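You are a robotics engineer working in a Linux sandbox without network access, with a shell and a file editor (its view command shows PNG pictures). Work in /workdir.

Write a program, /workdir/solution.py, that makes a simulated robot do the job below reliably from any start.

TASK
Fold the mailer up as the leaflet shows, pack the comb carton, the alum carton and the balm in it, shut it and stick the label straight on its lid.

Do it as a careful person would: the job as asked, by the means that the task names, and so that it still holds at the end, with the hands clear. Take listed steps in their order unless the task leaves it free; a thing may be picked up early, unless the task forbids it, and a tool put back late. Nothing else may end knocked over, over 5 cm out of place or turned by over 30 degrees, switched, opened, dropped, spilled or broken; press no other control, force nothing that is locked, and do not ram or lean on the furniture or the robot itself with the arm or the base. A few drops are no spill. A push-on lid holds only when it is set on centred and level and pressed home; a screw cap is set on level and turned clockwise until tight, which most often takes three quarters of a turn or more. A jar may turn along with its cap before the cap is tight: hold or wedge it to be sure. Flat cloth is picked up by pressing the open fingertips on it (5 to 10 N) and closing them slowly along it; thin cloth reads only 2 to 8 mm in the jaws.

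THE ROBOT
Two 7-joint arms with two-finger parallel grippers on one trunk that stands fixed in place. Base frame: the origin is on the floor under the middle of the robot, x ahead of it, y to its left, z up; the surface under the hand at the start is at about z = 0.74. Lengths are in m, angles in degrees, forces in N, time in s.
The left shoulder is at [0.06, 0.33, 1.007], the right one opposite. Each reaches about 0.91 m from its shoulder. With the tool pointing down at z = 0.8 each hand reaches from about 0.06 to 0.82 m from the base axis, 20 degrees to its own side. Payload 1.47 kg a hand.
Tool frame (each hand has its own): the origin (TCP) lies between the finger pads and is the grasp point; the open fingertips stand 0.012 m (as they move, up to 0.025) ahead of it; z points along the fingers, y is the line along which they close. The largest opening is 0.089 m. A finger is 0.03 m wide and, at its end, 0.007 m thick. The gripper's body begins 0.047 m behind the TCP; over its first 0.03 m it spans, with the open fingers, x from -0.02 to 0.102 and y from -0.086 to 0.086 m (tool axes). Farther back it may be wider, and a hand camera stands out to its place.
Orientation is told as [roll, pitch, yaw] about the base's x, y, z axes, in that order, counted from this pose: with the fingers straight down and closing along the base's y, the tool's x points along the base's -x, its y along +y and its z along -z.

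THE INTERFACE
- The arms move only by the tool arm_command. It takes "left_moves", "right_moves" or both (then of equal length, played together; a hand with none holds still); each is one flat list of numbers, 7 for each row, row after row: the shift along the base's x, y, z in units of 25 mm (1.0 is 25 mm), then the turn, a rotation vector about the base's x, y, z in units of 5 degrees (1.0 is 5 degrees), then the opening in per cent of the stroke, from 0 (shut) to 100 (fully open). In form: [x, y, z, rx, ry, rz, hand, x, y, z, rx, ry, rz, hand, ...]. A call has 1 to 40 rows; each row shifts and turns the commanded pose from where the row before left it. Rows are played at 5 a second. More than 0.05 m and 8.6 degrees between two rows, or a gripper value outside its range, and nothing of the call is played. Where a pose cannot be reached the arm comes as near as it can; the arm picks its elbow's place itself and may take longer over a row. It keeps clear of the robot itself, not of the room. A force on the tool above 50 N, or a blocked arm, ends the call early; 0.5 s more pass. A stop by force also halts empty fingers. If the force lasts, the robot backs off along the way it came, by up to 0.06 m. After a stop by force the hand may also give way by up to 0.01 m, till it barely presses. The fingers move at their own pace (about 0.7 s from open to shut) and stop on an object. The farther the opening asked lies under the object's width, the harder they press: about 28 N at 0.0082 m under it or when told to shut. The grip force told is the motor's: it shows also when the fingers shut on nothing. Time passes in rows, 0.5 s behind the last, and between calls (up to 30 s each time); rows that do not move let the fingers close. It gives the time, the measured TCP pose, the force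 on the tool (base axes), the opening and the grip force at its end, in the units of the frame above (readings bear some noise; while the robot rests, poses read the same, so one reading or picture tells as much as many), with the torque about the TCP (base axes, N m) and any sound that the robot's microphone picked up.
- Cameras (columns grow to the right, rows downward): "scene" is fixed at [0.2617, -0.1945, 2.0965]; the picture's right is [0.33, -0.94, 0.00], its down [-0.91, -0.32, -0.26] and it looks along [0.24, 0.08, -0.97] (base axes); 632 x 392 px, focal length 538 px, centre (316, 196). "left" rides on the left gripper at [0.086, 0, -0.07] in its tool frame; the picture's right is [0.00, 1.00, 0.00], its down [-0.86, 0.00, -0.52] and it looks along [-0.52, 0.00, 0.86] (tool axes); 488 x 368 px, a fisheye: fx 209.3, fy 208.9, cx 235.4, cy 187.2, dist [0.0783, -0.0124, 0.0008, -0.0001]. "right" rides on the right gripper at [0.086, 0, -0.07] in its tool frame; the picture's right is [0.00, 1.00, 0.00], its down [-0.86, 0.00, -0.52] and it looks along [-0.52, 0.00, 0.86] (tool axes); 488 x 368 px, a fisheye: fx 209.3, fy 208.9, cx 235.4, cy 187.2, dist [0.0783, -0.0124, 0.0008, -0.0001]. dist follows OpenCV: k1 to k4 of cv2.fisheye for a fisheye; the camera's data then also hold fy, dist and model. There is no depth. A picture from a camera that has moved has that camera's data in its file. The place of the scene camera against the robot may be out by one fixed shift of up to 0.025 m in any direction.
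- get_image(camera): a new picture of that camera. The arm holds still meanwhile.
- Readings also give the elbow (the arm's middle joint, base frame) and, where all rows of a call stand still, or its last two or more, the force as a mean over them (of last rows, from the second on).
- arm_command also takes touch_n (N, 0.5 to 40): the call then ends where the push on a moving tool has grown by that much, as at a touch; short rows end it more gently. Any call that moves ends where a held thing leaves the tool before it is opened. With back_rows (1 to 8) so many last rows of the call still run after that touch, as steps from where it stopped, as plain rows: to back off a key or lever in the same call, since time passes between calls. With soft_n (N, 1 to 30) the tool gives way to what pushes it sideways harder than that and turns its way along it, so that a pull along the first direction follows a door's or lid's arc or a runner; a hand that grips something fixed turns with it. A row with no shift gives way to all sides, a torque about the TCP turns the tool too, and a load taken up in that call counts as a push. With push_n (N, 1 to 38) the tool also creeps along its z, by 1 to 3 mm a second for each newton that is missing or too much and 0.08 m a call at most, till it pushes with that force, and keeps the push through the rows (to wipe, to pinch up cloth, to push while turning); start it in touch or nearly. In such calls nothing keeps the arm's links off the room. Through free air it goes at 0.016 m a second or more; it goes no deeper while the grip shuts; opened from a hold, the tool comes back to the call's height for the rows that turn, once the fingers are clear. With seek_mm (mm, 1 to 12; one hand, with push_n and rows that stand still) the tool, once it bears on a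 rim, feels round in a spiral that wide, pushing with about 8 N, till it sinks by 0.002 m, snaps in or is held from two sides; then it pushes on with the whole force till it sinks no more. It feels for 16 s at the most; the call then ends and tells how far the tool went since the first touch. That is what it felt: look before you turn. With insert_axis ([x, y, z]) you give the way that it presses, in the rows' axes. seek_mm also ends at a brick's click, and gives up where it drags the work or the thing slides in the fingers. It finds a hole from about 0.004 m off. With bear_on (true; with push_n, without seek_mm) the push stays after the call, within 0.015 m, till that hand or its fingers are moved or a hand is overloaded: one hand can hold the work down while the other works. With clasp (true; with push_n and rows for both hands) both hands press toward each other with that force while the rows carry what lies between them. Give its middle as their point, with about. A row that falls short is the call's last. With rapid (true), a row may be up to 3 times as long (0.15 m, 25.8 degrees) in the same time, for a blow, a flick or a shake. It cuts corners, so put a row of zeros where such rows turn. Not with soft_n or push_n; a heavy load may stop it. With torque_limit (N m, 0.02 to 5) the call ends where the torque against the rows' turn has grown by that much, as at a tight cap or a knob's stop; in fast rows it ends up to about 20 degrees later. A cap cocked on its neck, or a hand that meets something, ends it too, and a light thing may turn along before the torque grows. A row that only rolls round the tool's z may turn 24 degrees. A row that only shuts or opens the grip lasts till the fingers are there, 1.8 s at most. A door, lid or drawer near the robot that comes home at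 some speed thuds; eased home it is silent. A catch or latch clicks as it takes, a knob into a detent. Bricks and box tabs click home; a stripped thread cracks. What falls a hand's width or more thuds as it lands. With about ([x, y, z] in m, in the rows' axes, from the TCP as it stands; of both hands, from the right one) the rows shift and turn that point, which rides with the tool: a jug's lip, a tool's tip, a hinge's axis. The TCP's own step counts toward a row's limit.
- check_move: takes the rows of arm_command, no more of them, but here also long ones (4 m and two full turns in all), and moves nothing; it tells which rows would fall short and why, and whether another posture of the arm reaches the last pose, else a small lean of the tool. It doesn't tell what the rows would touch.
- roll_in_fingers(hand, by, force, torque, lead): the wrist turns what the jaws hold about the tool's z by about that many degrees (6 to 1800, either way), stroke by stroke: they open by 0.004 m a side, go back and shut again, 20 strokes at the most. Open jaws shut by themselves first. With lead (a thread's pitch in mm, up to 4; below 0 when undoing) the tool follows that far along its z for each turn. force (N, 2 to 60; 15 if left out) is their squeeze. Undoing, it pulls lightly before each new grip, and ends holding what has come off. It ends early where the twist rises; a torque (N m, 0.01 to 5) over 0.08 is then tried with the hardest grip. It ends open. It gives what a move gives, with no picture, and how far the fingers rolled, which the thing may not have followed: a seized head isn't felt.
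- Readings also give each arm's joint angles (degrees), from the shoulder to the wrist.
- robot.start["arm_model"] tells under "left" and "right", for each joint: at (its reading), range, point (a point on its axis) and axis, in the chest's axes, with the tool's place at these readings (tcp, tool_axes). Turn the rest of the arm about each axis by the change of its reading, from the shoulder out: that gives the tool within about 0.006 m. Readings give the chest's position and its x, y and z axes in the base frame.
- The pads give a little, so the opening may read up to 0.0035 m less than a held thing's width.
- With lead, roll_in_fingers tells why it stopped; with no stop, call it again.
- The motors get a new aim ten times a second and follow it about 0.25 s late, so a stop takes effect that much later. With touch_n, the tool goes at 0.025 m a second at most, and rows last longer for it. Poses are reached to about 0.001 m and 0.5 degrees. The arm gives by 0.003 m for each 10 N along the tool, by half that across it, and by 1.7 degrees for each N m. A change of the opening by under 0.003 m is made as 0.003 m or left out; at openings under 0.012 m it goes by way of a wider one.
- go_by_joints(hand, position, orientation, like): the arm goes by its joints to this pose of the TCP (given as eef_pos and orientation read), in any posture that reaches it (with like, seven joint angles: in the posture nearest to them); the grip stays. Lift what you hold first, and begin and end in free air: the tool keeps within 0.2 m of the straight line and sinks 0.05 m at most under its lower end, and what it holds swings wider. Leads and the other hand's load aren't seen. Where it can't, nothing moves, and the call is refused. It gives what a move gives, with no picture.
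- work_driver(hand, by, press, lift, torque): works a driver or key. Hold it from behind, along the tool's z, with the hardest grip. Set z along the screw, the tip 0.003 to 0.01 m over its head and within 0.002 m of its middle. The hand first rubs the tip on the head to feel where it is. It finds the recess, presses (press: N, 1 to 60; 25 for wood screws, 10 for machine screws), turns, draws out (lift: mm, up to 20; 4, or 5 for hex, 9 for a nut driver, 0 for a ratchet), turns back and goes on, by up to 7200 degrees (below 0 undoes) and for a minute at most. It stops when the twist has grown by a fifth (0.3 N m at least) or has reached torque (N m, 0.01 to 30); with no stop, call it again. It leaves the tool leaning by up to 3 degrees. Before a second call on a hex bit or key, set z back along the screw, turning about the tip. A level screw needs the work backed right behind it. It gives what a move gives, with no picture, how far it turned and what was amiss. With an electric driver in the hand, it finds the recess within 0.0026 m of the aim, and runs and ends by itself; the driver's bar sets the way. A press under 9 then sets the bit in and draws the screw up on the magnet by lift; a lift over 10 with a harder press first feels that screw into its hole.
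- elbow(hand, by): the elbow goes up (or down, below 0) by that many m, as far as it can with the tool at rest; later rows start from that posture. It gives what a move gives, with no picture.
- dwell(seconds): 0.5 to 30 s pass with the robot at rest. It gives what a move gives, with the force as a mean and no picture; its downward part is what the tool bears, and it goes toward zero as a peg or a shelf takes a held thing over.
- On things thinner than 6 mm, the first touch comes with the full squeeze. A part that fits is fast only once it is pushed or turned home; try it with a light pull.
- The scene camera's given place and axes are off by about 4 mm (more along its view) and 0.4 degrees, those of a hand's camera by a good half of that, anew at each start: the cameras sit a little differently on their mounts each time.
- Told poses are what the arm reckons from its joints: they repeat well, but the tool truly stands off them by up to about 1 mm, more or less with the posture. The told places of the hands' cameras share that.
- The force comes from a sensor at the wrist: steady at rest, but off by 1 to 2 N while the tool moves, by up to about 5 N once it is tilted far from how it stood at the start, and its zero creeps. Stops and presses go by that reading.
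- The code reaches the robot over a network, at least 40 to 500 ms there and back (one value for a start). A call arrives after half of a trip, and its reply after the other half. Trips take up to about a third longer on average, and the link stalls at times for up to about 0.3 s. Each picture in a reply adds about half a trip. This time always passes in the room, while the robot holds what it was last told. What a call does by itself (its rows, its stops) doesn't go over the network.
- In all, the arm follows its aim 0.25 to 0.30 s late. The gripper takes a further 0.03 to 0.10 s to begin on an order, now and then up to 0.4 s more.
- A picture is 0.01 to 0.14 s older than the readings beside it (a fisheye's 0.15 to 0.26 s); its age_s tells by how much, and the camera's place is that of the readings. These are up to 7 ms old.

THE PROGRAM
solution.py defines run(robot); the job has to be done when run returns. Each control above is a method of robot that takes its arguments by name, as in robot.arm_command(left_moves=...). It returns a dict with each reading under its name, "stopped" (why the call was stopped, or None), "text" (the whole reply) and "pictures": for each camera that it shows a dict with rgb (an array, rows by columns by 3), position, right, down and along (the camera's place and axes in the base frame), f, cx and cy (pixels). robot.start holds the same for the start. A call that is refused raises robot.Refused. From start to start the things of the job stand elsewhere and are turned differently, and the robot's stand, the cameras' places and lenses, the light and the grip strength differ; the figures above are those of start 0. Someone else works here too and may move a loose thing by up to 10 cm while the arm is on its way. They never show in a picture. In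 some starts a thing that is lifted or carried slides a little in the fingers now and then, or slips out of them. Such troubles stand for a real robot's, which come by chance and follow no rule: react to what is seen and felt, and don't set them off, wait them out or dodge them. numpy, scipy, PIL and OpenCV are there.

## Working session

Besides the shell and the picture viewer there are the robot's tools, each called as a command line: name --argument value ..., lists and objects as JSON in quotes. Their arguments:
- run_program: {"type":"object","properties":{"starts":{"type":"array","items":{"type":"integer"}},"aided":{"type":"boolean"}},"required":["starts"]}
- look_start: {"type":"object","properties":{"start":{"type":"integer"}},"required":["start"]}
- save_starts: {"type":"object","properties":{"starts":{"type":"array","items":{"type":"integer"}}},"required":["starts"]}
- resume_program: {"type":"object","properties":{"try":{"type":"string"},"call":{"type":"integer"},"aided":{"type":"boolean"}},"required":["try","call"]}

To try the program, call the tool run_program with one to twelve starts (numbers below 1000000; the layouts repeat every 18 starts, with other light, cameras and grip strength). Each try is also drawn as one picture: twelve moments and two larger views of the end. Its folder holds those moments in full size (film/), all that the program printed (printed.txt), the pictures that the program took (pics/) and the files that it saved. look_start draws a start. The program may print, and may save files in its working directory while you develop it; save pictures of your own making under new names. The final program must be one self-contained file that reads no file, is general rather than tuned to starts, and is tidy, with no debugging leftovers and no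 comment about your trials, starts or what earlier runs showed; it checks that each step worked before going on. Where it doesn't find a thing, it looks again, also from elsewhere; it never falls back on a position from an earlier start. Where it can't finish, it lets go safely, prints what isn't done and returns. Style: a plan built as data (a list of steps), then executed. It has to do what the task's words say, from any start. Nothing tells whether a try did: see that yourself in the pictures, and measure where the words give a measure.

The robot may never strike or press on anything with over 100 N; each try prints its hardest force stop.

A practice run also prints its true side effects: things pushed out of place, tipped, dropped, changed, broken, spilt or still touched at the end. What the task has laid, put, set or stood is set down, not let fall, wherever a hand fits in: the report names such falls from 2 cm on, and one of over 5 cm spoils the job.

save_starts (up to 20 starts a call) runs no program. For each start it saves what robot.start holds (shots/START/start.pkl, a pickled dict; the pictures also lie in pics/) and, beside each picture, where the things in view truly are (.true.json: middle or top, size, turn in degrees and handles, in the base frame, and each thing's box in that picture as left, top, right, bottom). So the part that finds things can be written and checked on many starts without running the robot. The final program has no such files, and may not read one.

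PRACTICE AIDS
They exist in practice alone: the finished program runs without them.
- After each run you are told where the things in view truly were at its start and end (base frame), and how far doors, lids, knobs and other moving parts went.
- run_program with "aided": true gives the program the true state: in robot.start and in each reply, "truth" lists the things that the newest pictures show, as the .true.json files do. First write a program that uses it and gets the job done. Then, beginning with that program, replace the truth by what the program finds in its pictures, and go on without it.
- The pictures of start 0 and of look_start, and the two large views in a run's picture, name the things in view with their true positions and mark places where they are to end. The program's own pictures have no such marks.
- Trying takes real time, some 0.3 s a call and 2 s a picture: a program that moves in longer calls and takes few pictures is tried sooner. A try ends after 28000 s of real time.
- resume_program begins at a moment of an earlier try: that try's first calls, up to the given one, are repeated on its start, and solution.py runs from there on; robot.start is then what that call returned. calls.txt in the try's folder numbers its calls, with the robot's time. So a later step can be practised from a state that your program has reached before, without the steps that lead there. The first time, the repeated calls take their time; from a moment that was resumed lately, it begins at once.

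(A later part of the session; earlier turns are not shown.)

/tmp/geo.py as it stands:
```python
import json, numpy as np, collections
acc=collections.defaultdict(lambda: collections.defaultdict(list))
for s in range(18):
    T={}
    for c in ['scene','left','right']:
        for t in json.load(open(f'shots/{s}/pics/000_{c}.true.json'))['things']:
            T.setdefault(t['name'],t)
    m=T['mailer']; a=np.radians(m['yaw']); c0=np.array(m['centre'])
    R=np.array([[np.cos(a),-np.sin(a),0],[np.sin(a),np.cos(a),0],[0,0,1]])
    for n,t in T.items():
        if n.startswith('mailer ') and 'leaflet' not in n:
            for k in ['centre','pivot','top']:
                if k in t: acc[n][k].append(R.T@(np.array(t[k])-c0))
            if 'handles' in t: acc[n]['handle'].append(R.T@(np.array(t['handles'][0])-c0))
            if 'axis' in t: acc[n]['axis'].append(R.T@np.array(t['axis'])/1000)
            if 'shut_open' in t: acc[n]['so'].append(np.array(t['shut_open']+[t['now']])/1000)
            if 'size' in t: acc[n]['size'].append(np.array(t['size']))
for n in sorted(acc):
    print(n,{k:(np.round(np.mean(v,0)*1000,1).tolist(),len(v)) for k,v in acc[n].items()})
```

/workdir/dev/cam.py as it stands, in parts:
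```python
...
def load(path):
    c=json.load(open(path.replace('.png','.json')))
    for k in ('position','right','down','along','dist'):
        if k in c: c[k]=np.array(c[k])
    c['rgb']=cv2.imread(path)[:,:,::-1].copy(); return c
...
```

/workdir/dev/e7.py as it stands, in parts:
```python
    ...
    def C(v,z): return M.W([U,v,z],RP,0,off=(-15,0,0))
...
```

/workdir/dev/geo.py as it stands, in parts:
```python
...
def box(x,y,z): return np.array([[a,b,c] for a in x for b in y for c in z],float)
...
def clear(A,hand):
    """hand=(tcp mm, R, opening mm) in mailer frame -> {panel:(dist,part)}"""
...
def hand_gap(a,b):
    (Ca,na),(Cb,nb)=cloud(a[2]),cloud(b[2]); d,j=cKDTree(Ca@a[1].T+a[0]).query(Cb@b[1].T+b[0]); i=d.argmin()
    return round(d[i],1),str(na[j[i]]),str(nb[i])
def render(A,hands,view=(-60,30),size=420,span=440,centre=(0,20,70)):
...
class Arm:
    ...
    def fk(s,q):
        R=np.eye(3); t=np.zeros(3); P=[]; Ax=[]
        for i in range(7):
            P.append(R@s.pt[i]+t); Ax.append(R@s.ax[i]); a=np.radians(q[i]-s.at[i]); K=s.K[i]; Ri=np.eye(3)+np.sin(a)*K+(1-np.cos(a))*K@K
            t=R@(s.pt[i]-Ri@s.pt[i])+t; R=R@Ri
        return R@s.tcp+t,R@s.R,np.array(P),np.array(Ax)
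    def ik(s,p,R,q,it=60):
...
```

View /tmp/a.png

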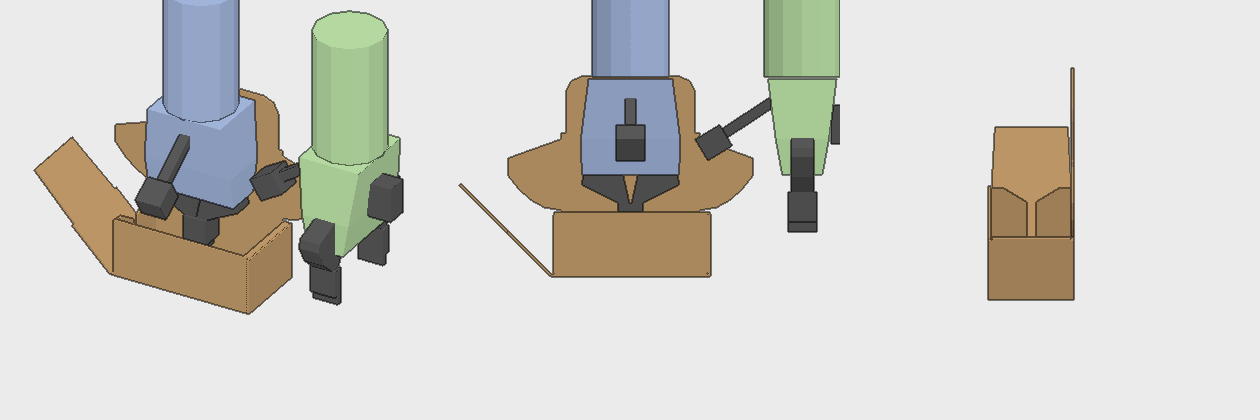

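View /tmp/u006.png

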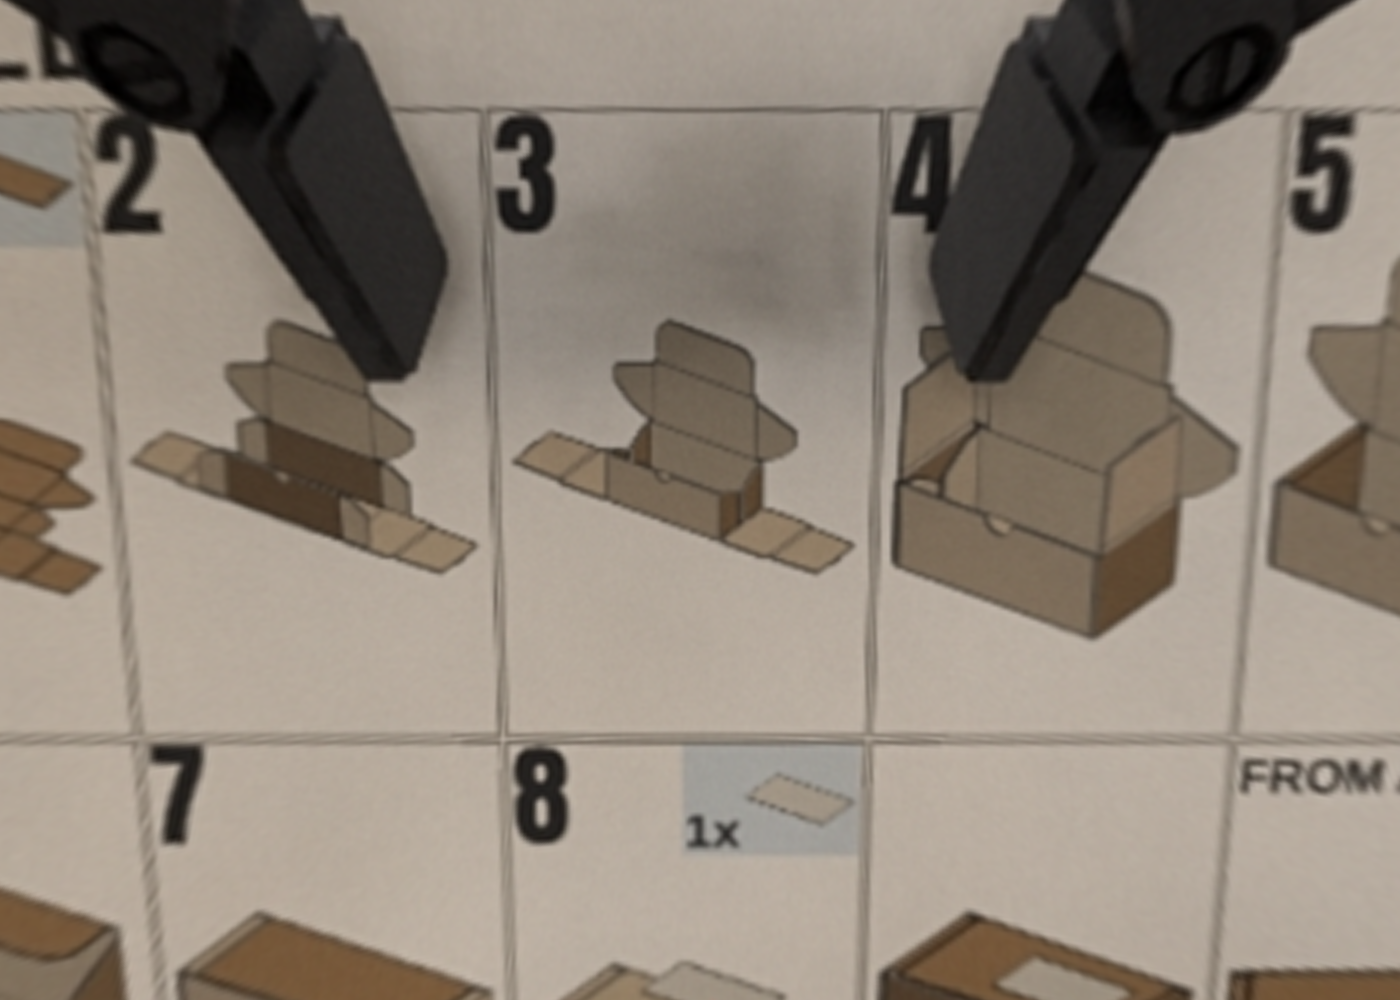

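View /tmp/u004.png

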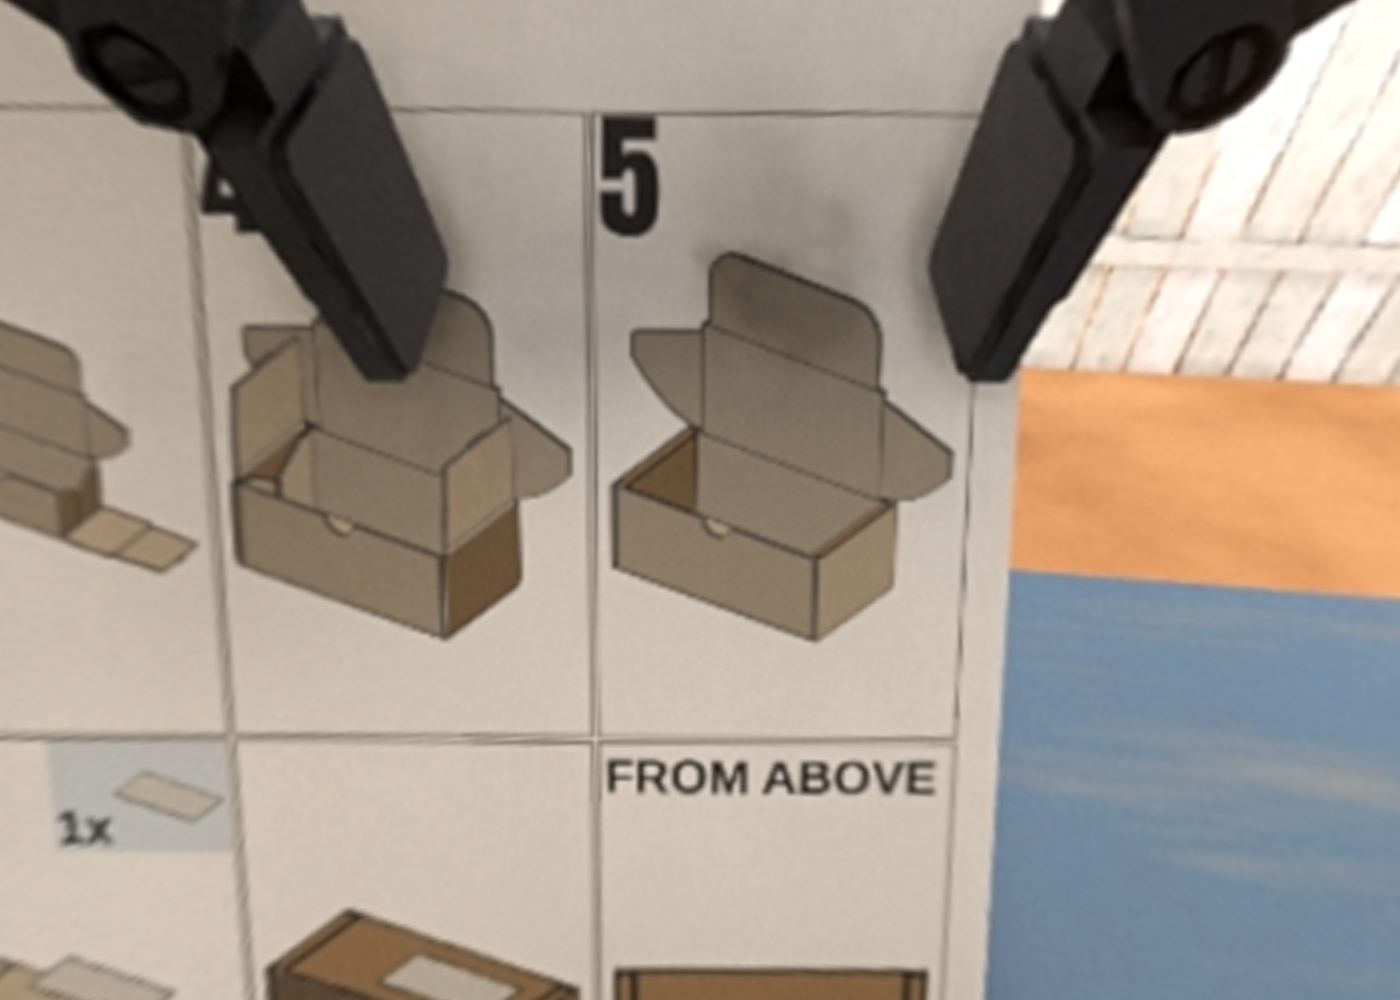

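```bash
cd /workdir
python -c "
import pickle,json,numpy as np
np.set_printoptions(precision=3,suppress=True,linewidth=150)
s=pickle.load(open('shots/0/start.pkl','rb'))
for h in ('right',):
    m=s['arm_model'][h]
    for i in range(7): print(m['at'][i],m['range'][i],m['point'][i],m['axis'][i])
    print(m['tcp'],m['tool_axes'])
for i in range(18):
    T={}
    for c in ('scene','left','right'):
        for t in json.load(open(f'shots/{i}/pics/000_{c}.true.json'))['things']: T[t['name']]=t
    s=pickle.load(open(f'shots/{i}/start.pkl','rb'))
    f=lambda n:(T[n]['centre'][:2],int(T[n]['yaw'])) if n in T else None
    print(i,f('mailer'),f('comb carton'),f('alum carton'),f('balm') and f('balm')[0],f('label'),np.round(s['left_eef_pos'],2),np.round(s['right_eef_pos'],2),s['chest position'])
"; head -12 runs/012_start17/calls.txt | cut -c1-200
```

```text
-47.63 [-175.0, 175.0] [0.06, -0.33, 0.0] [0.0, 0.0, 1.0]
50.01 [-116.0, 118.0] [0.06, -0.33, 0.0] [0.7388, 0.674, 0.0]
89.13 [-175.0, 175.0] [0.2113, -0.4958, 0.1883] [0.5164, -0.566, 0.6427]
93.9 [-3.0, 181.0] [0.2504, -0.4608, 0.1877] [-0.4219, 0.4849, 0.7661]
-50.15 [-175.0, 175.0] [0.5369, -0.2601, 0.2184] [0.7084, 0.7036, -0.0552]
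86.78 [-95.0, 178.0] [0.5369, -0.2601, 0.2184] [-0.7047, 0.7095, -0.0008]
-135.2 [-175.0, 175.0] [0.5909, -0.2065, 0.1215] [0.0012, 0.0001, -1.0]
[0.5911, -0.2065, -0.0283] [[-1.0, -0.0002, -0.0012], [-0.0002, 1.0, 0.0001], [0.0012, 0.0001, -1.0]]
0 ([0.483, -0.081], -95) ([0.646, 0.135], -134) ([0.547, 0.182], 24) [0.675, 0.326] ([0.636, -0.384], -57) [0.43 0.17 1.03] [ 0.59 -0.21  0.98] [-0.0001, -0.0, 1.0071]
1 ([0.295, -0.035], -93) ([0.376, 0.337], 20) ([0.269, 0.235], 170) [0.443, 0.192] ([0.409, -0.372], -55) [0.41 0.22 1.04] [ 0.56 -0.21  0.98] [0.0001, -0.0, 1.007]
2 ([0.313, 0.187], -109) ([0.529, 0.499], 80) ([0.324, 0.444], -94) [0.474, 0.331] ([0.392, -0.269], -78) [0.39 0.53 1.08] [0.39 0.06 1.08] [0.0, 0.0001, 1.0071]
3 ([0.441, 0.086], 113) ([0.573, 0.385], 21) ([0.269, 0.343], 99) [0.262, 0.252] ([0.348, -0.236], -127) [0.46 0.44 1.02] [ 0.46 -0.04  1.  ] [0.0001, -0.0, 1.0069]
4 ([0.455, 0.028], 172) ([0.41, 0.239], 85) ([0.527, 0.183], -76) [0.337, 0.201] ([0.482, -0.306], -127) [0.47 0.32 1.  ] [ 0.44 -0.14  1.01] [-0.0001, 0.0001, 1.007]
5 ([0.469, 0.035], 113) ([0.416, 0.348], 124) ([0.304, 0.282], 130) [0.281, 0.175] ([0.317, -0.242], -68) [0.45 0.29 1.05] [ 0.39 -0.03  1.06] [-0.0, 0.0001, 1.007]
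6 ([0.312, -0.038], -110) ([0.552, 0.299], -99) ([0.346, 0.379], -59) [0.348, 0.265] ([0.284, -0.361], -81) [0.53 0.34 1.04] [ 0.46 -0.08  1.02] [0.0001, -0.0002, 1.0072]
7 ([0.399, -0.021], -120) ([0.628, 0.251], 45) ([0.356, 0.33], 1) [0.336, 0.213] ([0.398, -0.358], -97) [0.39 0.24 1.04] [ 0.38 -0.07  1.07] [-0.0001, 0.0, 1.0068]
8 ([0.319, 0.104], -110) ([0.58, 0.261], -121) ([0.398, 0.35], 32) [0.326, 0.436] ([0.326, -0.299], -97) [0.45 0.44 1.06] [0.54 0.02 0.98] [-0.0, 0.0, 1.0071]
9 ([0.326, 0.043], -115) ([0.576, 0.381], 127) ([0.448, 0.342], -93) [0.363, 0.447] ([0.419, -0.225], -103) [0.46 0.48 1.07] [0.51 0.01 1.01] [-0.0002, -0.0, 1.007]
10 ([0.411, 0.05], -124) ([0.536, 0.317], 127) ([0.423, 0.285], 172) [0.515, 0.425] ([0.437, -0.317], -96) [0.48 0.39 0.99] [ 0.46 -0.08  1.03] [-0.0, -0.0003, 1.0071]
11 ([0.451, 0.084], -123) ([0.667, 0.305], -42) ([0.35, 0.235], -125) [0.452, 0.289] ([0.548, -0.282], -63) [0.45 0.33 1.05] [ 0.46 -0.07  1.03] [-0.0001, 0.0001, 1.007]
12 ([0.35, 0.031], -83) ([0.465, 0.235], 22) ([0.432, 0.398], -84) [0.323, 0.382] ([0.335, -0.263], -84) [0.4  0.4  1.05] [ 0.53 -0.03  1.03] [0.0002, 0.0001, 1.007]
13 ([0.323, -0.003], -81) ([0.577, 0.231], 171) ([0.445, 0.254], 113) [0.413, 0.345] ([0.398, -0.394], -54) [0.4  0.24 1.08] [ 0.44 -0.15  1.02] [0.0001, 0.0, 1.0071]
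14 ([0.419, 0.006], -116) ([0.643, 0.121], -43) ([0.391, 0.208], 127) [0.518, 0.317] ([0.599, -0.35], -69) [0.42 0.19 1.01] [ 0.45 -0.11  1.04] [0.0, 0.0001, 1.0071]
15 ([0.506, -0.065], -126) ([0.653, 0.337], 171) ([0.57, 0.245], -67) [0.426, 0.185] ([0.572, -0.361], -52) [0.56 0.33 1.02] [ 0.42 -0.19  1.06] [-0.0001, 0.0001, 1.007]
16 ([0.336, 0.134], -108) ([0.608, 0.346], 3) ([0.421, 0.385], 163) [0.367, 0.495] ([0.324, -0.238], -73) [0.42 0.49 1.04] [ 0.53 -0.01  1.05] [0.0001, -0.0, 1.0071]
17 ([0.523, 0.006], -84) ([0.725, 0.213], 43) ([0.626, 0.296], 26) [0.421, 0.208] ([0.534, -0.373], -97) [0.45 0.23 1.  ] [ 0.37 -0.12  1.07] [-0.0001, -0.0, 1.007]
1 3.5 s arm_command
2 6.1 s arm_command
3 7.9 s arm_command
4 9.9 s arm_command
5 10.0 s get_image
6 10.9 s arm_command
7 11.8 s arm_command
8 13.7 s arm_command
9 14.9 s arm_command
10 16.4 s arm_command
11 18.9 s arm_command
12 21.3 s arm_command
```

```bash
cd /workdir/dev; cat > lib.py <<'E'
import numpy as np, cv2
from scipy.spatial.transform import Rotation as Rot
_LOG=open('log.txt','w')
def log(*a,**k): print(*a,**k,file=_LOG,flush=True)
R0=np.diag([-1.,1.,-1.]); X,Y,Z=np.eye(3); H=('left','right'); SIDE={'left':-1,'right':1}
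def unit(v): v=np.array(v,float); return v/np.linalg.norm(v)
def rot(ax,deg): return Rot.from_rotvec(unit(ax)*np.radians(deg)).as_matrix()
def rpy2R(o): return Rot.from_euler('xyz',o,degrees=True).as_matrix()@R0
def R2rpy(R): return Rot.from_matrix(R@R0.T).as_euler('xyz',degrees=True)
def sind(a): return np.sin(np.radians(a))
def cosd(a): return np.cos(np.radians(a))
def tipz(w): return 55*np.sqrt(1-((w/2-9)/55)**2)-29.9
def tool(back,cam):
    """back: direction tip->wrist, cam: rough direction of the camera"""
    z=-unit(back); x=unit(np.array(cam,float)-z*np.dot(z,cam)); return np.array([x,np.cross(z,x),z]).T
def split(R,h):
    b=-R[:,2]; ax=np.cross(Z,b); n=np.linalg.norm(ax)
    sw=ax/n*np.arctan2(n,b[2]) if n>1e-9 else np.zeros(3)
    x=Rot.from_rotvec(-sw).apply(R[:,0]); t=np.degrees(np.arctan2(-x[1],-x[0]))
    lo=-45 if h=='left' else -315
    return sw,(t-lo)%360+lo
def join(sw,t): return Rot.from_rotvec(sw).as_matrix()@rot(Z,t)@R0
class Fail(Exception): pass
class Frame:
    def __init__(s,c,yaw): s.c=np.array([c[0],c[1],740.]); s.R=rot(Z,yaw); s.yaw=yaw
    def P(s,p): return s.c+s.R@np.array(p,float)
    def inv(s,p): return s.R.T@(np.array(p)-s.c)
    def W(s,p,R,w=0,off=(0,0,0)):
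        Rw=s.R@R
        return (s.P(p)-Rw@(np.array(off,float)+[0,0,tipz(w)]),Rw,w)
class Bot:
    def __init__(s,robot):
        s.r=robot; s.last=robot.start; s.p={}; s.R={}; s.w={}; s.T={}; s.seen(robot.start)
        for h in H: s.sync(h); s.w[h]=s.gap(h) if s.gap(h)>4 else 0
    def seen(s,r):
        for t in r.get('truth',[]): s.T[t['name']]=t
    def pos(s,h): return np.array(s.last[h+'_eef_pos'])*1000
    def ori(s,h): return rpy2R(s.last[h+'_orientation'])
    def F(s,h): return np.array(s.last[h+'_contact_force'])
    def gap(s,h): return min(88.8,s.last[h+'_opening']*1000)
    def sync(s,h): s.p[h]=s.pos(h); s.R[h]=s.ori(h)
    def tip(s,h,off=(0,0,0)): return s.pos(h)+s.ori(h)@(np.array(off,float)+[0,0,tipz(s.gap(h))])
    def notes(s): return [l for l in s.last['text'].split('\n') if ':' not in l[:28] and 'joints allow' not in l and l.strip()]
    def move(s,step=40,ang=8.,left=None,right=None,soft=False,**kw):
        paths={h:w for h,w in (('left',left),('right',right)) if w}
        cur={h:(s.p[h],s.R[h],s.w[h]) for h in paths}; out={h:[] for h in paths}
        for i in range(len(next(iter(paths.values())))):
            tg={}; k=1
            for h in paths:
                p,R,w=[c if x is None else x for x,c in zip(paths[h][i],cur[h])]
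                d=np.array(p,float)-cur[h][0]; rv=Rot.from_matrix(R@cur[h][1].T).as_rotvec(degrees=True)
                tg[h]=(np.array(p,float),R,w,d,rv); k=max(k,int(np.ceil(np.linalg.norm(d)/step-1e-6)),int(np.ceil(np.linalg.norm(rv)/ang-1e-6)))
            for h in paths:
                p,R,w,d,rv=tg[h]; out[h]+=[[*(d/k/25),*(rv/k/5),min(100,w/0.888)]]*k; cur[h]=(p,R,w)
        for a in range(0,len(next(iter(out.values()))),40):
            s.last=s.r.arm_command(**{h+'_moves':[float(x) for r in out[h][a:a+40] for x in r] for h in out},**kw); s.seen(s.last)
            if s.last['stopped']: break
        for h in paths: s.p[h],s.R[h],s.w[h]=cur[h]
        if s.last['stopped']:
            for h in paths: s.sync(h)
            if 'touch_n' not in kw: log('STOP',s.last['stopped'][:200]); s.say(); raise Fail()
        for h in paths:
            if 'push_n' in kw: s.sync(h)
            e=np.linalg.norm(s.pos(h)-s.p[h]); a=np.degrees(Rot.from_matrix(s.ori(h)@s.R[h].T).magnitude())
            if e>10 or a>4:
                log('SHORT',h,round(e,1),round(a,1),s.notes()); s.say(); s.sync(h)
                if not soft: raise Fail()
        return s.last
    def go(s,h,*ws,**kw): return s.move(**{h:list(ws)},**kw)
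    def by(s,h,d,**kw): return s.go(h,(s.p[h]+d,None,None),**kw)
    def grip(s,h,w): return s.go(h,(None,None,w))
    def fly(s,h,W,z=None):
        """transit: up to z, across with unwrapped twist, down"""
        p,R,w=W; z=max(s.p[h][2],p[2]) if z is None else z
        (a,t0),(c,t1)=split(s.R[h],h),split(R,h); n=int(abs(t1-t0)/30)+2
        p0=np.r_[s.p[h][:2],max(z,s.p[h][2])]; p1=np.r_[p[:2],max(z,p[2])]
        s.go(h,(p0,None,None),*[(p0+(p1-p0)*f,join(a+(c-a)*f,t0+(t1-t0)*f),w) for f in np.linspace(0,1,n)[1:]],W)
    def bear(s,h,n): s.go(h,*[(None,None,None)]*6,push_n=n,bear_on=True,insert_axis=[0,0,-1])
    def say(s):
        for h in H: log(' ',h[0],np.round(s.pos(h),1).tolist(),s.last[h+'_orientation'],'F',s.last[h+'_contact_force'],'w',s.gap(h),s.last[h+'_joint angles'])
    def pic(s,c):
        r=s.r.get_image(camera=c); s.seen(r); s.fresh=r
        return r['pictures'][c]
    def frame(s): m=s.T['mailer']; return Frame(np.array(m['centre'])*1000,m['yaw'])
    def ang(s,n): return s.T[NAMES[n]]['now']
    def st(s,tag='',*pics):
        now={t['name']:t for t in s.last.get('truth',[])}
        for c in pics: s.pic(c); now.update({t['name']:t for t in s.fresh['truth']})
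        m=now.get('mailer'); snd=[l for l in s.last['text'].split('\n') if 'sound' in l or 'hear' in l or 'click' in l]
        log(tag,m and [round(x*1000) for x in m['centre']]+[int(m['yaw']),m['tilt']],' '.join(f"{k}={now[n]['now']:.0f}" for k,n in NAMES.items() if n in now and abs(now[n]['now'])>0.9),
            *[h[0].upper()+str(np.round(s.frame().R.T@s.F(h),1).tolist()) for h in H if np.linalg.norm(s.F(h))>0.6],*snd)
NAMES={'fw':'mailer front wall','bw':'mailer back wall','l':'mailer lid','tf':'mailer tuck flap'}
for _s in H:
    for _k,_n in dict(fe='front ear',be='back ear',lw='lid wing',ow='outer wall',wt='wall top',iw='inner wall').items(): NAMES[_s[0]+_k]=f'mailer {_s} {_n}'
E
cat > chk.py <<'E'
"""static offline checks of hand poses given in the mailer frame"""
import os; _d=os.getcwd(); os.chdir('/tmp')
from lib import *
os.chdir(_d)
import geo
O=Frame((0,0),0); O.c[2]=0
ARM={h:geo.Arm(h) for h in H}
def solve(h,W,box):
    F=Frame(box[:2],box[2]); p=F.P(W[0])/1000; R=F.R@W[1]; a=ARM[h]
    sh=np.array([0.06,-0.33*SIDE[h]]); d=p[:2]-R[:2,2]*0.247-sh; az=np.degrees(np.arctan2(d[1],d[0]))
    q=np.array([az,0,0,60,0,60,0.]); p0,Rq,_,_=a.fk(q); (s0,t0),(s1,t1)=split(Rq,h),split(R,h)
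    for f in np.linspace(0,1,9)[1:]: q,e=a.ik(p0+(p-p0)*f,join(s0+(s1-s0)*f,t0+(t1-t0)*f),q,30 if f<1 else 60)
    return q,e
def caps(h,q):
    p,R,P,Ax=ARM[h].fk(q); top=p-R[:,2]*0.247; k=P[4]+Ax[4]*np.dot(P[3]-P[4],Ax[4])*0.55
    seg=[(P[1]-[0,0,.27],P[1],.07),(P[1],P[3],.065),(P[3],k,.06),(k,P[4],.05),(P[4],top,.058),(top+R[:,2]*-.02,p-R[:,2]*0.15,.045)]
    return np.vstack([np.c_[np.linspace(a,b,8),[r]*8] for a,b,r in seg])
BOXES=[(295,-35,-90),(523,6,-90),(313,187,-90),(483,-81,-90)]
def check(tag,L=None,R=None,A={},boxes=BOXES,lim=6,pic=None):
    hs={h:w for h,w in (('left',L),('right',R)) if w}; s=tag+':'
    for h,w in hs.items(): s+=f' {h[0]}'+str({k:(float(d),p) for k,(d,p) in geo.clear(A,w).items() if d<lim}).replace("'","").replace(' ','')
    if len(hs)==2: s+=' gap'+str(geo.hand_gap(L,R)).replace('np.float64','').replace("'","").replace(' ','')
    for b in boxes:
        Q={h:solve(h,w,b) for h,w in hs.items()}; C={h:caps(h,Q[h][0]) for h in hs}; t=''
        for h in hs:
            if Q[h][1]>1e-3: t+=f' {h[0]}IK{Q[h][1]*1000:.0f}'
            low=(C[h][8:,2]-C[h][8:,3]).min()-0.74
            if low<0.09: t+=f' {h[0]}low{low*1000:.0f}'
            m=np.minimum(Q[h][0]-ARM[h].lim[:,0],ARM[h].lim[:,1]-Q[h][0])
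            if m.min()<10: t+=f' {h[0]}j{m.argmin()+1}'
        if len(hs)==2:
            a,c=C['left'],C['right']; t+=' a%.0f'%(1000*(np.linalg.norm(a[:,None,:3]-c[None,:,:3],axis=2)-a[:,None,3]-c[None,:,3]).min())
        s+=' |'+t
    print(s)
    if pic is not None: pic.append(np.hstack([geo.render(A,list(hs.values()),v,300,480) for v in ((-60,30),(0,0),(-90,0),(-90,89))]))
E
cat > /tmp/t.py <<'E'
from chk import *
for t in (8,):
  for th in (0,50,85):
    lift=O.W([40,-43.5-66.5*cosd(th),max(0,66.5*sind(th)-3)],tool([0,-sind(t),cosd(t)],[1,0,0]),26,(0,13,0))
    for tb in (10,20):
      check(f'open {th} {tb}',O.W([-25,33,3],tool([0,sind(tb),cosd(tb)],[0,1,0]),88,(0,0,0)),lift,dict(fw=th))
    check(f'closed {th}',O.W([10,33,5],tool([-.7,.15,.7],[0,1,0]),0,(0,0,0)),lift,dict(fw=th))
print(lift[1])
E
PYTHONPATH=. python /tmp/t.py
```

```text
Traceback (most recent call last):
  File "/tmp/t.py", line 1, in <module>
    from chk import *
  File "/workdir/dev/chk.py", line 3, in <module>
    from lib import *
  File "/workdir/dev/lib.py", line 1, in <module>
    import numpy as np, cv2
ModuleNotFoundError: No module named 'cv2'
```

```bash
cd /workdir/dev; echo $PYTHONPATH; cat > /workdir/dev/py <<'E'
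#!/bin/bash
PYTHONPATH=/workdir/dev:$PYTHONPATH exec python "$@"
E
chmod +x py; time ./py /tmp/t.py
```

```text
  File "/tmp/t.py", line 1, in <module>
    from chk import *
  File "/workdir/dev/chk.py", line 5, in <module>
    import geo
  File "/tmp/geo.py", line 6, in <module>
    for t in json.load(open(f'shots/{s}/pics/000_{c}.true.json'))['things']:
                       ~~~~^^^^^^^^^^^^^^^^^^^^^^^^^^^^^^^^^^^^^
FileNotFoundError: [Errno 2] No such file or directory: 'shots/0/pics/000_scene.true.json'

real	0m1.303s
user	0m1.033s
sys	0m0.268s
```

```bash
cd /workdir/dev; rm /tmp/geo.py; ls /tmp/*.py; mkdir -p s; mv /tmp/t.py s/t.py; time ./py s/t.py
```

```text
/tmp/t.py
/tmp/tab.py
open 0 10: l{table:(0.4,tip+),floor:(-1.2,tip+),bw:(-0.9,tip+),lbe:(4.0,tip-)} r{table:(-1.0,tip+),fw:(0.0,tip+)} gap((58.7),bbox,body) | a104 | a81 | rj7 a50 | a97
open 0 20: l{table:(-2.1,tip+),floor:(-1.4,tip+),bw:(-1.4,tip+),lbe:(4.0,tip-)} r{table:(-1.0,tip+),fw:(0.0,tip+)} gap((74.4),bbox,link-) | a131 | a112 | rj7 a89 | a126
closed 0: l{table:(-1.5,tip-),floor:(-1.5,tip-),bw:(-1.5,tip-)} r{table:(-1.0,tip+),fw:(0.0,tip+)} gap((76.7),body,link-) | llow82 a130 | llow82 a135 | llow82 rj7 a87 | llow82 a140
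open 50 10: l{table:(0.4,tip+),floor:(-1.2,tip+),bw:(-0.9,tip+),lbe:(4.0,tip-)} r{fw:(-0.2,tip+)} gap((42.9),bbox,body) | a87 | a69 | rj7 a29 | a83
open 50 20: l{table:(-2.1,tip+),floor:(-1.4,tip+),bw:(-1.4,tip+),lbe:(4.0,tip-)} r{fw:(-0.2,tip+)} gap((52.8),bbox,link-) | a118 | a94 | rj7 a60 | a111
closed 50: l{table:(-1.5,tip-),floor:(-1.5,tip-),bw:(-1.5,tip-)} r{fw:(-0.2,tip+)} gap((63.2),body,link-) | llow82 a119 | llow82 a125 | llow82 rj7 a85 | llow82 a129
open 85 10: l{table:(0.4,tip+),floor:(-1.2,tip+),bw:(-0.9,tip+),lbe:(4.0,tip-)} r{fw:(-1.1,tip+)} gap((9.1),body,link-) | a51 | a42 | rj7 a6 | a50
open 85 20: l{table:(-2.1,tip+),floor:(-1.4,tip+),bw:(-1.4,tip+),lbe:(4.0,tip-)} r{fw:(-1.1,tip+)} gap((30.9),body,link-) | a89 | a67 | rj7 a31 | a80
closed 85: l{table:(-1.5,tip-),floor:(-1.5,tip-),bw:(-1.5,tip-)} r{fw:(-1.1,tip+)} gap((48.1),body,pad-) | llow82 a100 | llow82 a111 | llow82 rj7 a74 | llow82 a116
[[ 1.          0.          0.        ]
 [ 0.         -0.99026807  0.1391731 ]
 [ 0.         -0.1391731  -0.99026807]]
real	0m6.052s
user	0m6.040s
sys	0m0.228s
```

```bash
cd /workdir/dev; cat > s/t.py <<'E'
from chk import *
import pickle
np.set_printoptions(precision=0,suppress=True)
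for h in H:
    a=ARM[h]
    for az in (0,40*SIDE[h]):
        p,R,_,_=a.fk([az,0,0,60,0,60,0.]); print(h,az,p*1000,R2rpy(R))
for i in range(0,18,2):
    s=pickle.load(open(f'/workdir/shots/{i}/start.pkl','rb'))
    print(i,*[(np.round(s[h+'_joint angles']).astype(int).tolist(),s[h+'_orientation'][2]) for h in H])
E
./py s/t.py; grep -h "joint angles\|joints allow" -r /workdir/runs/0*/log.txt | head -5
```

```text
left 0 [ 622.  330. 1481.] [  0.  60. 180.]
left -40 [ 491.  691. 1481.] [   0.   60. -140.]
right 0 [ 622. -330. 1481.] [   0.   60. -180.]
right 40 [ 490.   31. 1481.] [   0.   60. -140.]
0 ([40, -15, -14, 121, -4, 74, -153], 0.0) ([-48, 50, 89, 94, -50, 87, -135], 0.0)
2 ([-57, -19, 22, 115, 7, 83, 142], 0.1) ([47, 6, 4, 91, 0, 83, -130], 0.0)
4 ([74, -29, -62, 122, -27, 74, -156], 0.1) ([61, -12, -32, 121, -7, 69, -148], 0.0)
6 ([84, 25, -99, 106, 25, 79, 159], 0.2) ([27, -2, 5, 111, 0, 71, -148], 0.0)
8 ([-39, -16, 20, 117, 6, 79, 159], 0.1) ([22, 25, 19, 84, -8, 73, -138], 0.1)
10 ([-96, 50, 112, 119, -46, 86, -150], 0.1) ([28, -2, 4, 110, 0, 73, -148], 0.0)
12 ([-40, -27, 23, 128, 11, 78, 159], 0.1) ([8, 18, 31, 86, -9, 79, -141], 0.0)
14 ([39, -17, -15, 127, -5, 70, -154], 0.0) ([34, -6, -5, 113, -1, 74, -150], 0.1)
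16 ([-61, -21, 32, 123, 11, 75, 147], 0.1) ([12, 19, 28, 82, -9, 81, -140], 0.0)
["left joints allow a turn about the tool's z of: [50.0, -360.0]"]
["left joints allow a turn about the tool's z of: [50.0, -360.0]"]
SHORT right [ 9.8  0.9 -0.1] 0.0 ["right joints allow a turn about the tool's z of: [360.0, -20.0]"]
SHORT right [ 8.2  1.  -0.4] 0.0 ["right joints allow a turn about the tool's z of: [360.0, -20.0]"]
SHORT right [9.5 1.  0.4] 0.0 ["right joints allow a turn about the tool's z of: [360.0, -20.0]"]
```

View /workdir/runs/013_start12/film.png

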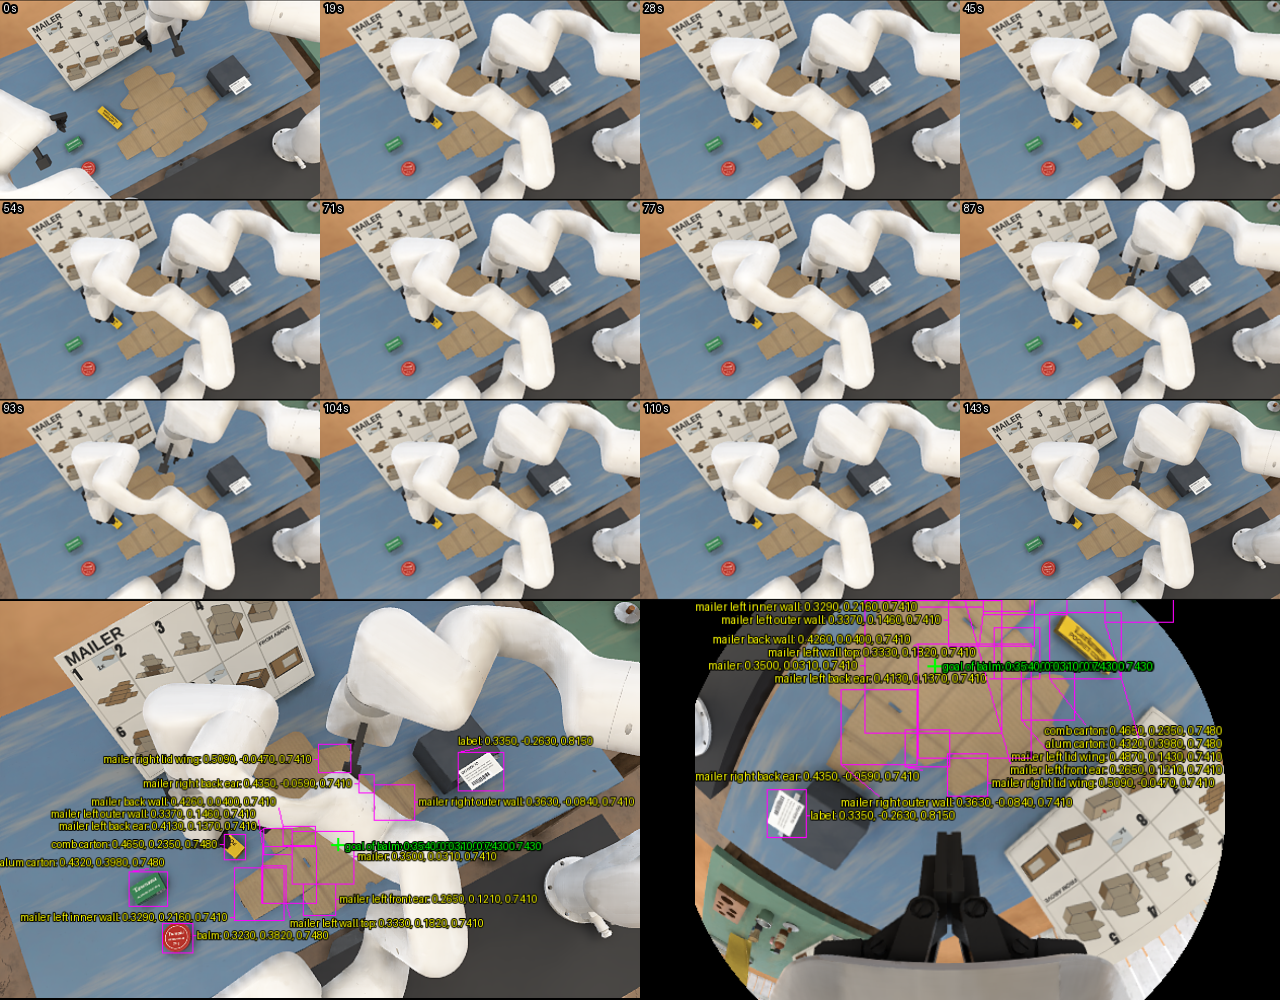

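```bash
cd /workdir/dev; python - <<'E'
s=open('lib.py').read()
s=s.replace('''def split(R,h):''','''def split(R,h,p):''').replace('''    lo=-45 if h=='left' else -315
''','''    d=p+b*247-[60,-330*SIDE[h],0]; lo=np.degrees(np.arctan2(d[1],d[0]))-360
''').replace("split(s.R[h],h),split(R,h)","split(s.R[h],h,s.p[h]),split(R,h,p)")
s=s.replace('''    def bear(s''','''    def home(s,h):
        s.last=s.r.go_by_joints(hand=h,position=[0.40,-0.27*SIDE[h],1.0],orientation=[0,0,180],like=[10*SIDE[h],-15,0,115,0,80,10*SIDE[h]]); s.seen(s.last); s.sync(h)
    def bear(s''')
open('lib.py','w').write(s)
s=open('chk.py').read()
s=s.replace("split(Rq,h),split(R,h)","split(Rq,h,p0*1000),split(R,h,p*1000)").replace("q=np.array([az,0,0,60,0,60,0.])","q=np.array([az,-15,0,115,0,80,0.])")
open('chk.py','w').write(s)
E
cat > mk <<'E'
#!/bin/bash
cd /workdir/dev; cat lib.py "$@" > ../solution.py; python -m py_compile ../solution.py
E
chmod +x mk
cat > f1.py <<'E'
def press(b,M,h,p,R,n=15,w=0,off=(0,0,0)):
    b.fly(h,M.W([p[0],p[1],9],R,w,off),860)
    b.go(h,M.W([p[0],p[1],-4],R,w,off),touch_n=3,step=1); b.bear(h,n)
def edge_lift(b,M,U,top):
    G=26; h='right'; R=tool([0,-sind(8),cosd(8)],[1,0,0]); off=(0,13,0)
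    edge=lambda:np.round(M.inv(b.tip(h,(0,b.gap(h)/2,0))),1)
    b.fly(h,M.W([U,-122,6],R,G,off),860)
    b.go(h,M.W([U,-122,-4],R,G,off),touch_n=2,step=1); z0=edge()[2]; log('table',edge())
    b.go(h,M.W([U,-122,z0+.2],R,G,off),M.W([U,-114,z0+.2],R,G,off))
    for k in range(4):
        b.go(h,*[(None,None,None)]*6,push_n=4,insert_axis=list(M.R@Y)); b.st(f'push {edge()}')
        if b.F(h)@M.R[:,1]<-2.5: break
    A=[a for a in (0,4,10,20,35,50,65,80) if a<top]+[top]
    for a,c in zip(A,A[1:]):
        m=(a+c)/2
        b.by(h,M.R@(67*np.array([0,cosd(a)-cosd(c),sind(c)-sind(a)])),step=2,push_n=4,insert_axis=list(M.R@[0,cosd(m),-sind(m)])); b.st(f'up {c} {edge()}')
def run(robot):
    b=Bot(robot)
    for h in H: b.home(h)
    b.say(); b.pic('scene'); M=b.frame()
    RL=tool([-.7,.15,.7],[0,1,0])
    press(b,M,'left',(10,42),RL); b.say(); b.st('held','scene'); M=b.frame()
    edge_lift(b,M,28,65); b.say()
    b.by('right',M.R@[0,-6,10]); b.by('right',M.R@[0,-45,0]); b.st('rel','right'); M=b.frame()
    U=45; RP=tool([.15,-sind(17),cosd(17)],[0,-1,0])
    RP=tool([.15,-sind(17),cosd(17)],[0,1,0])
    def C(v,z): return M.W([U,v,z],RP,0,off=(15,0,0))
    def push(t):
        if t<=73:
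            e=np.array([0,-43.5-66.5*cosd(t)-1.5*sind(t),1.5+66.5*sind(t)-1.5*cosd(t)])+RP[:,2]*9
            return C(e[1],e[2])
        return C(-43.5-57.5*cosd(t)-1.5*sind(t),1.5+57.5*sind(t)-1.5*cosd(t))
    b.by('left',[0,0,15]); press(b,M,'left',(-45,42),RL); M=b.frame()
    b.fly('right',C(-125,15),860); b.st('free')
    lo=25
    for top in [90,120,140,160,170,176]:
        b.go('right',*[push(a) for a in np.linspace(lo,top,int((top-lo)/5)+1)],*[push(top)]*3); b.st(f'at {top}'); lo=int(0.6*(top-16)-15)
        b.go('right',*[push(a) for a in np.linspace(top,lo,int((top-lo)/5)+1)]); b.st('rel')
    b.say()
E
./mk f1.py; cat > s/t.py <<'E'
from chk import *
RL=tool([-.7,.15,.7],[0,1,0]);RP=tool([.15,-sind(17),cosd(17)],[0,1,0])
for t in (90,130,176):
    check(str(t),O.W([-45,42,8],RL),O.W([45,-43.5-57.5*cosd(t)-1.5*sind(t),1.5+57.5*sind(t)-1.5*cosd(t)],RP,0,(15,0,0)),dict(fw=t))
E
./py s/t.py
```

```text
90: l{table:(1.5,tip-),floor:(-0.1,tip-),bw:(-1.5,tip-)} r{fw:(-0.0,tip-)} gap((116.2),pad+,tip-) | llow85 rj4 a203 | llow85 a209 | llow85 a120 | llow85 a212
130: l{table:(1.5,tip-),floor:(-0.1,tip-),bw:(-1.5,tip-)} r{fw:(-0.7,tip+)} gap((89.4),body,link-) | llow85 rj4 a188 | llow85 a196 | llow85 a137 | llow85 a196
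176: l{table:(1.5,tip-),floor:(-0.1,tip-),fw:(4.2,tip-),bw:(-1.5,tip-)} r{table:(-2.6,tip+),floor:(-1.5,tip+),fw:(-1.5,tip+)} gap((71.1),link+,body) | llow85 a178 | llow85 a178 | llow85 a157 | llow85 a178
```

```bash
cd /workdir/dev; python - <<'E'
s=open('f1.py').read()
s=s.replace("""    U=45; RP=tool([.15,-sind(17),cosd(17)],[0,-1,0])
""","    U=45\n").replace("def C(v,z): return M.W([U,v,z],RP,0,off=(15,0,0))","def C(v,z,a=17): return M.W([U,v,z],tool([.1,-sind(a),cosd(a)],[0,1,0]),0,off=(15,0,0))")
s=s.replace("1.5+57.5*sind(t)-1.5*cosd(t))\n","1.5+57.5*sind(t)-1.5*cosd(t),np.interp(t,[90,140],[17,0]))\n")
open('f1.py','w').write(s)
E
./mk f1.py; cat last
```

```text
#!/bin/bash
d=$(ls -d /workdir/runs/* | tail -${1:-1} | head -1); echo $d; cut -c1-${2:-260} $(find $d -name log.txt)
```

run_program --starts '[17]' --aided true

```text
start 17: the program ran to its end; ended at 102 s after 37 calls; force stops 0; side effects: order box back is still touched; picture: runs/014_start17/film.png
truly, at the start (base frame, m): mailer middle [0.523, 0.006, 0.741], turned -84.0 degrees; comb carton middle [0.725, 0.213, 0.748], turned 43.0 degrees; mailer inside top [0.527, 0.006, 0.743], turned -84.0 degrees; alum carton middle [0.626, 0.296, 0.748], turned 26.0 degrees; balm middle [0.421, 0.208, 0.748], turned -79.0 degrees; label middle [0.534, -0.373, 0.815], turned -97.0 degrees; mailer left inner wall middle [0.505, 0.192, 0.741], turned to -0.0 degrees (shut 90.0, open 0.0); mailer left wall top middle [0.508, 0.157, 0.741], turned to -0.0 degrees (shut 90.0, open 0.0); mailer left outer wall middle [0.512, 0.121, 0.741], turned to -0.0 degrees (shut 90.0, open 0.0); mailer left front ear middle [0.44, 0.097, 0.741], turned to -0.0 degrees (shut 90.0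, open 0.0); mailer left back ear middle [0.587, 0.112, 0.741], turned to 0.0 degrees (shut 90.0, open 0.0); mailer right front ear middle [0.459, -0.1, 0.741], turned to -0.0 degrees (shut 90.0, open 0.0); mailer front wall middle [0.448, -0.002, 0.741], turned to 0.0 degrees (shut 90.0, open 0.0); mailer left lid wing middle [0.662, 0.116, 0.741], turned to 0.0 degrees (shut 90.0, open 0.0); mailer right outer wall middle [0.535, -0.109, 0.741], turned to -0.0 degrees (shut 90.0, open 0.0); mailer right wall top middle [0.539, -0.145, 0.741], turned to -0.0 degrees (shut 90.0, open 0.0)
truly, at the end (base frame, m): mailer middle [0.53, 0.004, 0.742], turned -84.0 degrees; comb carton middle [0.725, 0.213, 0.748], turned 43.0 degrees; mailer inside top [0.534, 0.004, 0.743], turned -84.0 degrees; alum carton middle [0.626, 0.296, 0.748], turned 26.0 degrees; balm middle [0.421, 0.208, 0.748], turned -79.0 degrees; label middle [0.534, -0.373, 0.815], turned -97.0 degrees; mailer left back ear middle [0.594, 0.109, 0.742], turned to 0.1 degrees (shut 90.0, open 0.0); mailer back wall middle [0.606, 0.011, 0.741], turned to 0.1 degrees (shut 90.0, open 0.0); mailer left outer wall middle [0.518, 0.119, 0.742], turned to 0.3 degrees (shut 90.0, open 0.0); mailer front wall middle [0.455, -0.004, 0.749], turned to 13.6 degrees (shut 90.0, open 0.0); mailer right front ear middle [0.467, -0.102, 0.749], turned to -0.0 degrees (shut 90.0, open 0.0); mailer left wall top middle [0.515, 0.155, 0.742], turned to -0.0 degrees (shut 90.0, open 0.0); mailer left lid wing middle [0.669, 0.114, 0.742], turned to 0.1 degrees (shut 90.0, open 0.0); mailer lid middle [0.679, 0.019, 0.742], turned to 0.0 degrees (shut 90.0, open 0.0); mailer left front ear middle [0.447, 0.095, 0.749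], turned to -0.0 degrees (shut 90.0, open 0.0); mailer right outer wall middle [0.541, -0.112, 0.742], turned to 0.2 degrees (shut 90.0, open 0.0)
truly, parts that move: mailer left inner wall turns from 90 (shut) to 0 (open) degrees: -0 at the start, -0 to -0 on the way, -0 at the end; mailer left wall top turns from 90 (shut) to 0 (open) degrees: -0 at the start, -0 to -0 on the way, -0 at the end; mailer left outer wall turns from 90 (shut) to 0 (open) degrees: -0 at the start, -0 to 1.7 on the way, 0.3 at the end; mailer left front ear turns from 90 (shut) to 0 (open) degrees: -0 at the start, -0 to -0 on the way, -0 at the end; mailer left back ear turns from 90 (shut) to 0 (open) degrees: 0 at the start, 0 to 0.1 on the way, 0.1 at the end; mailer right front ear turns from 90 (shut) to 0 (open) degrees: -0 at the start, -0 to -0 on the way, -0 at the end; mailer front wall turns from 90 (shut) to 0 (open) degrees: 0 at the start, 0 to 19.3 on the way, 13.6 at the end; mailer left lid wing turns from 90 (shut) to 0 (open) degrees: 0 at the start, 0 to 0.1 on the way, 0.1 at the end
```

```bash
cd /workdir; dev/last 60 220
```

```text
/workdir/runs/002_start2
```

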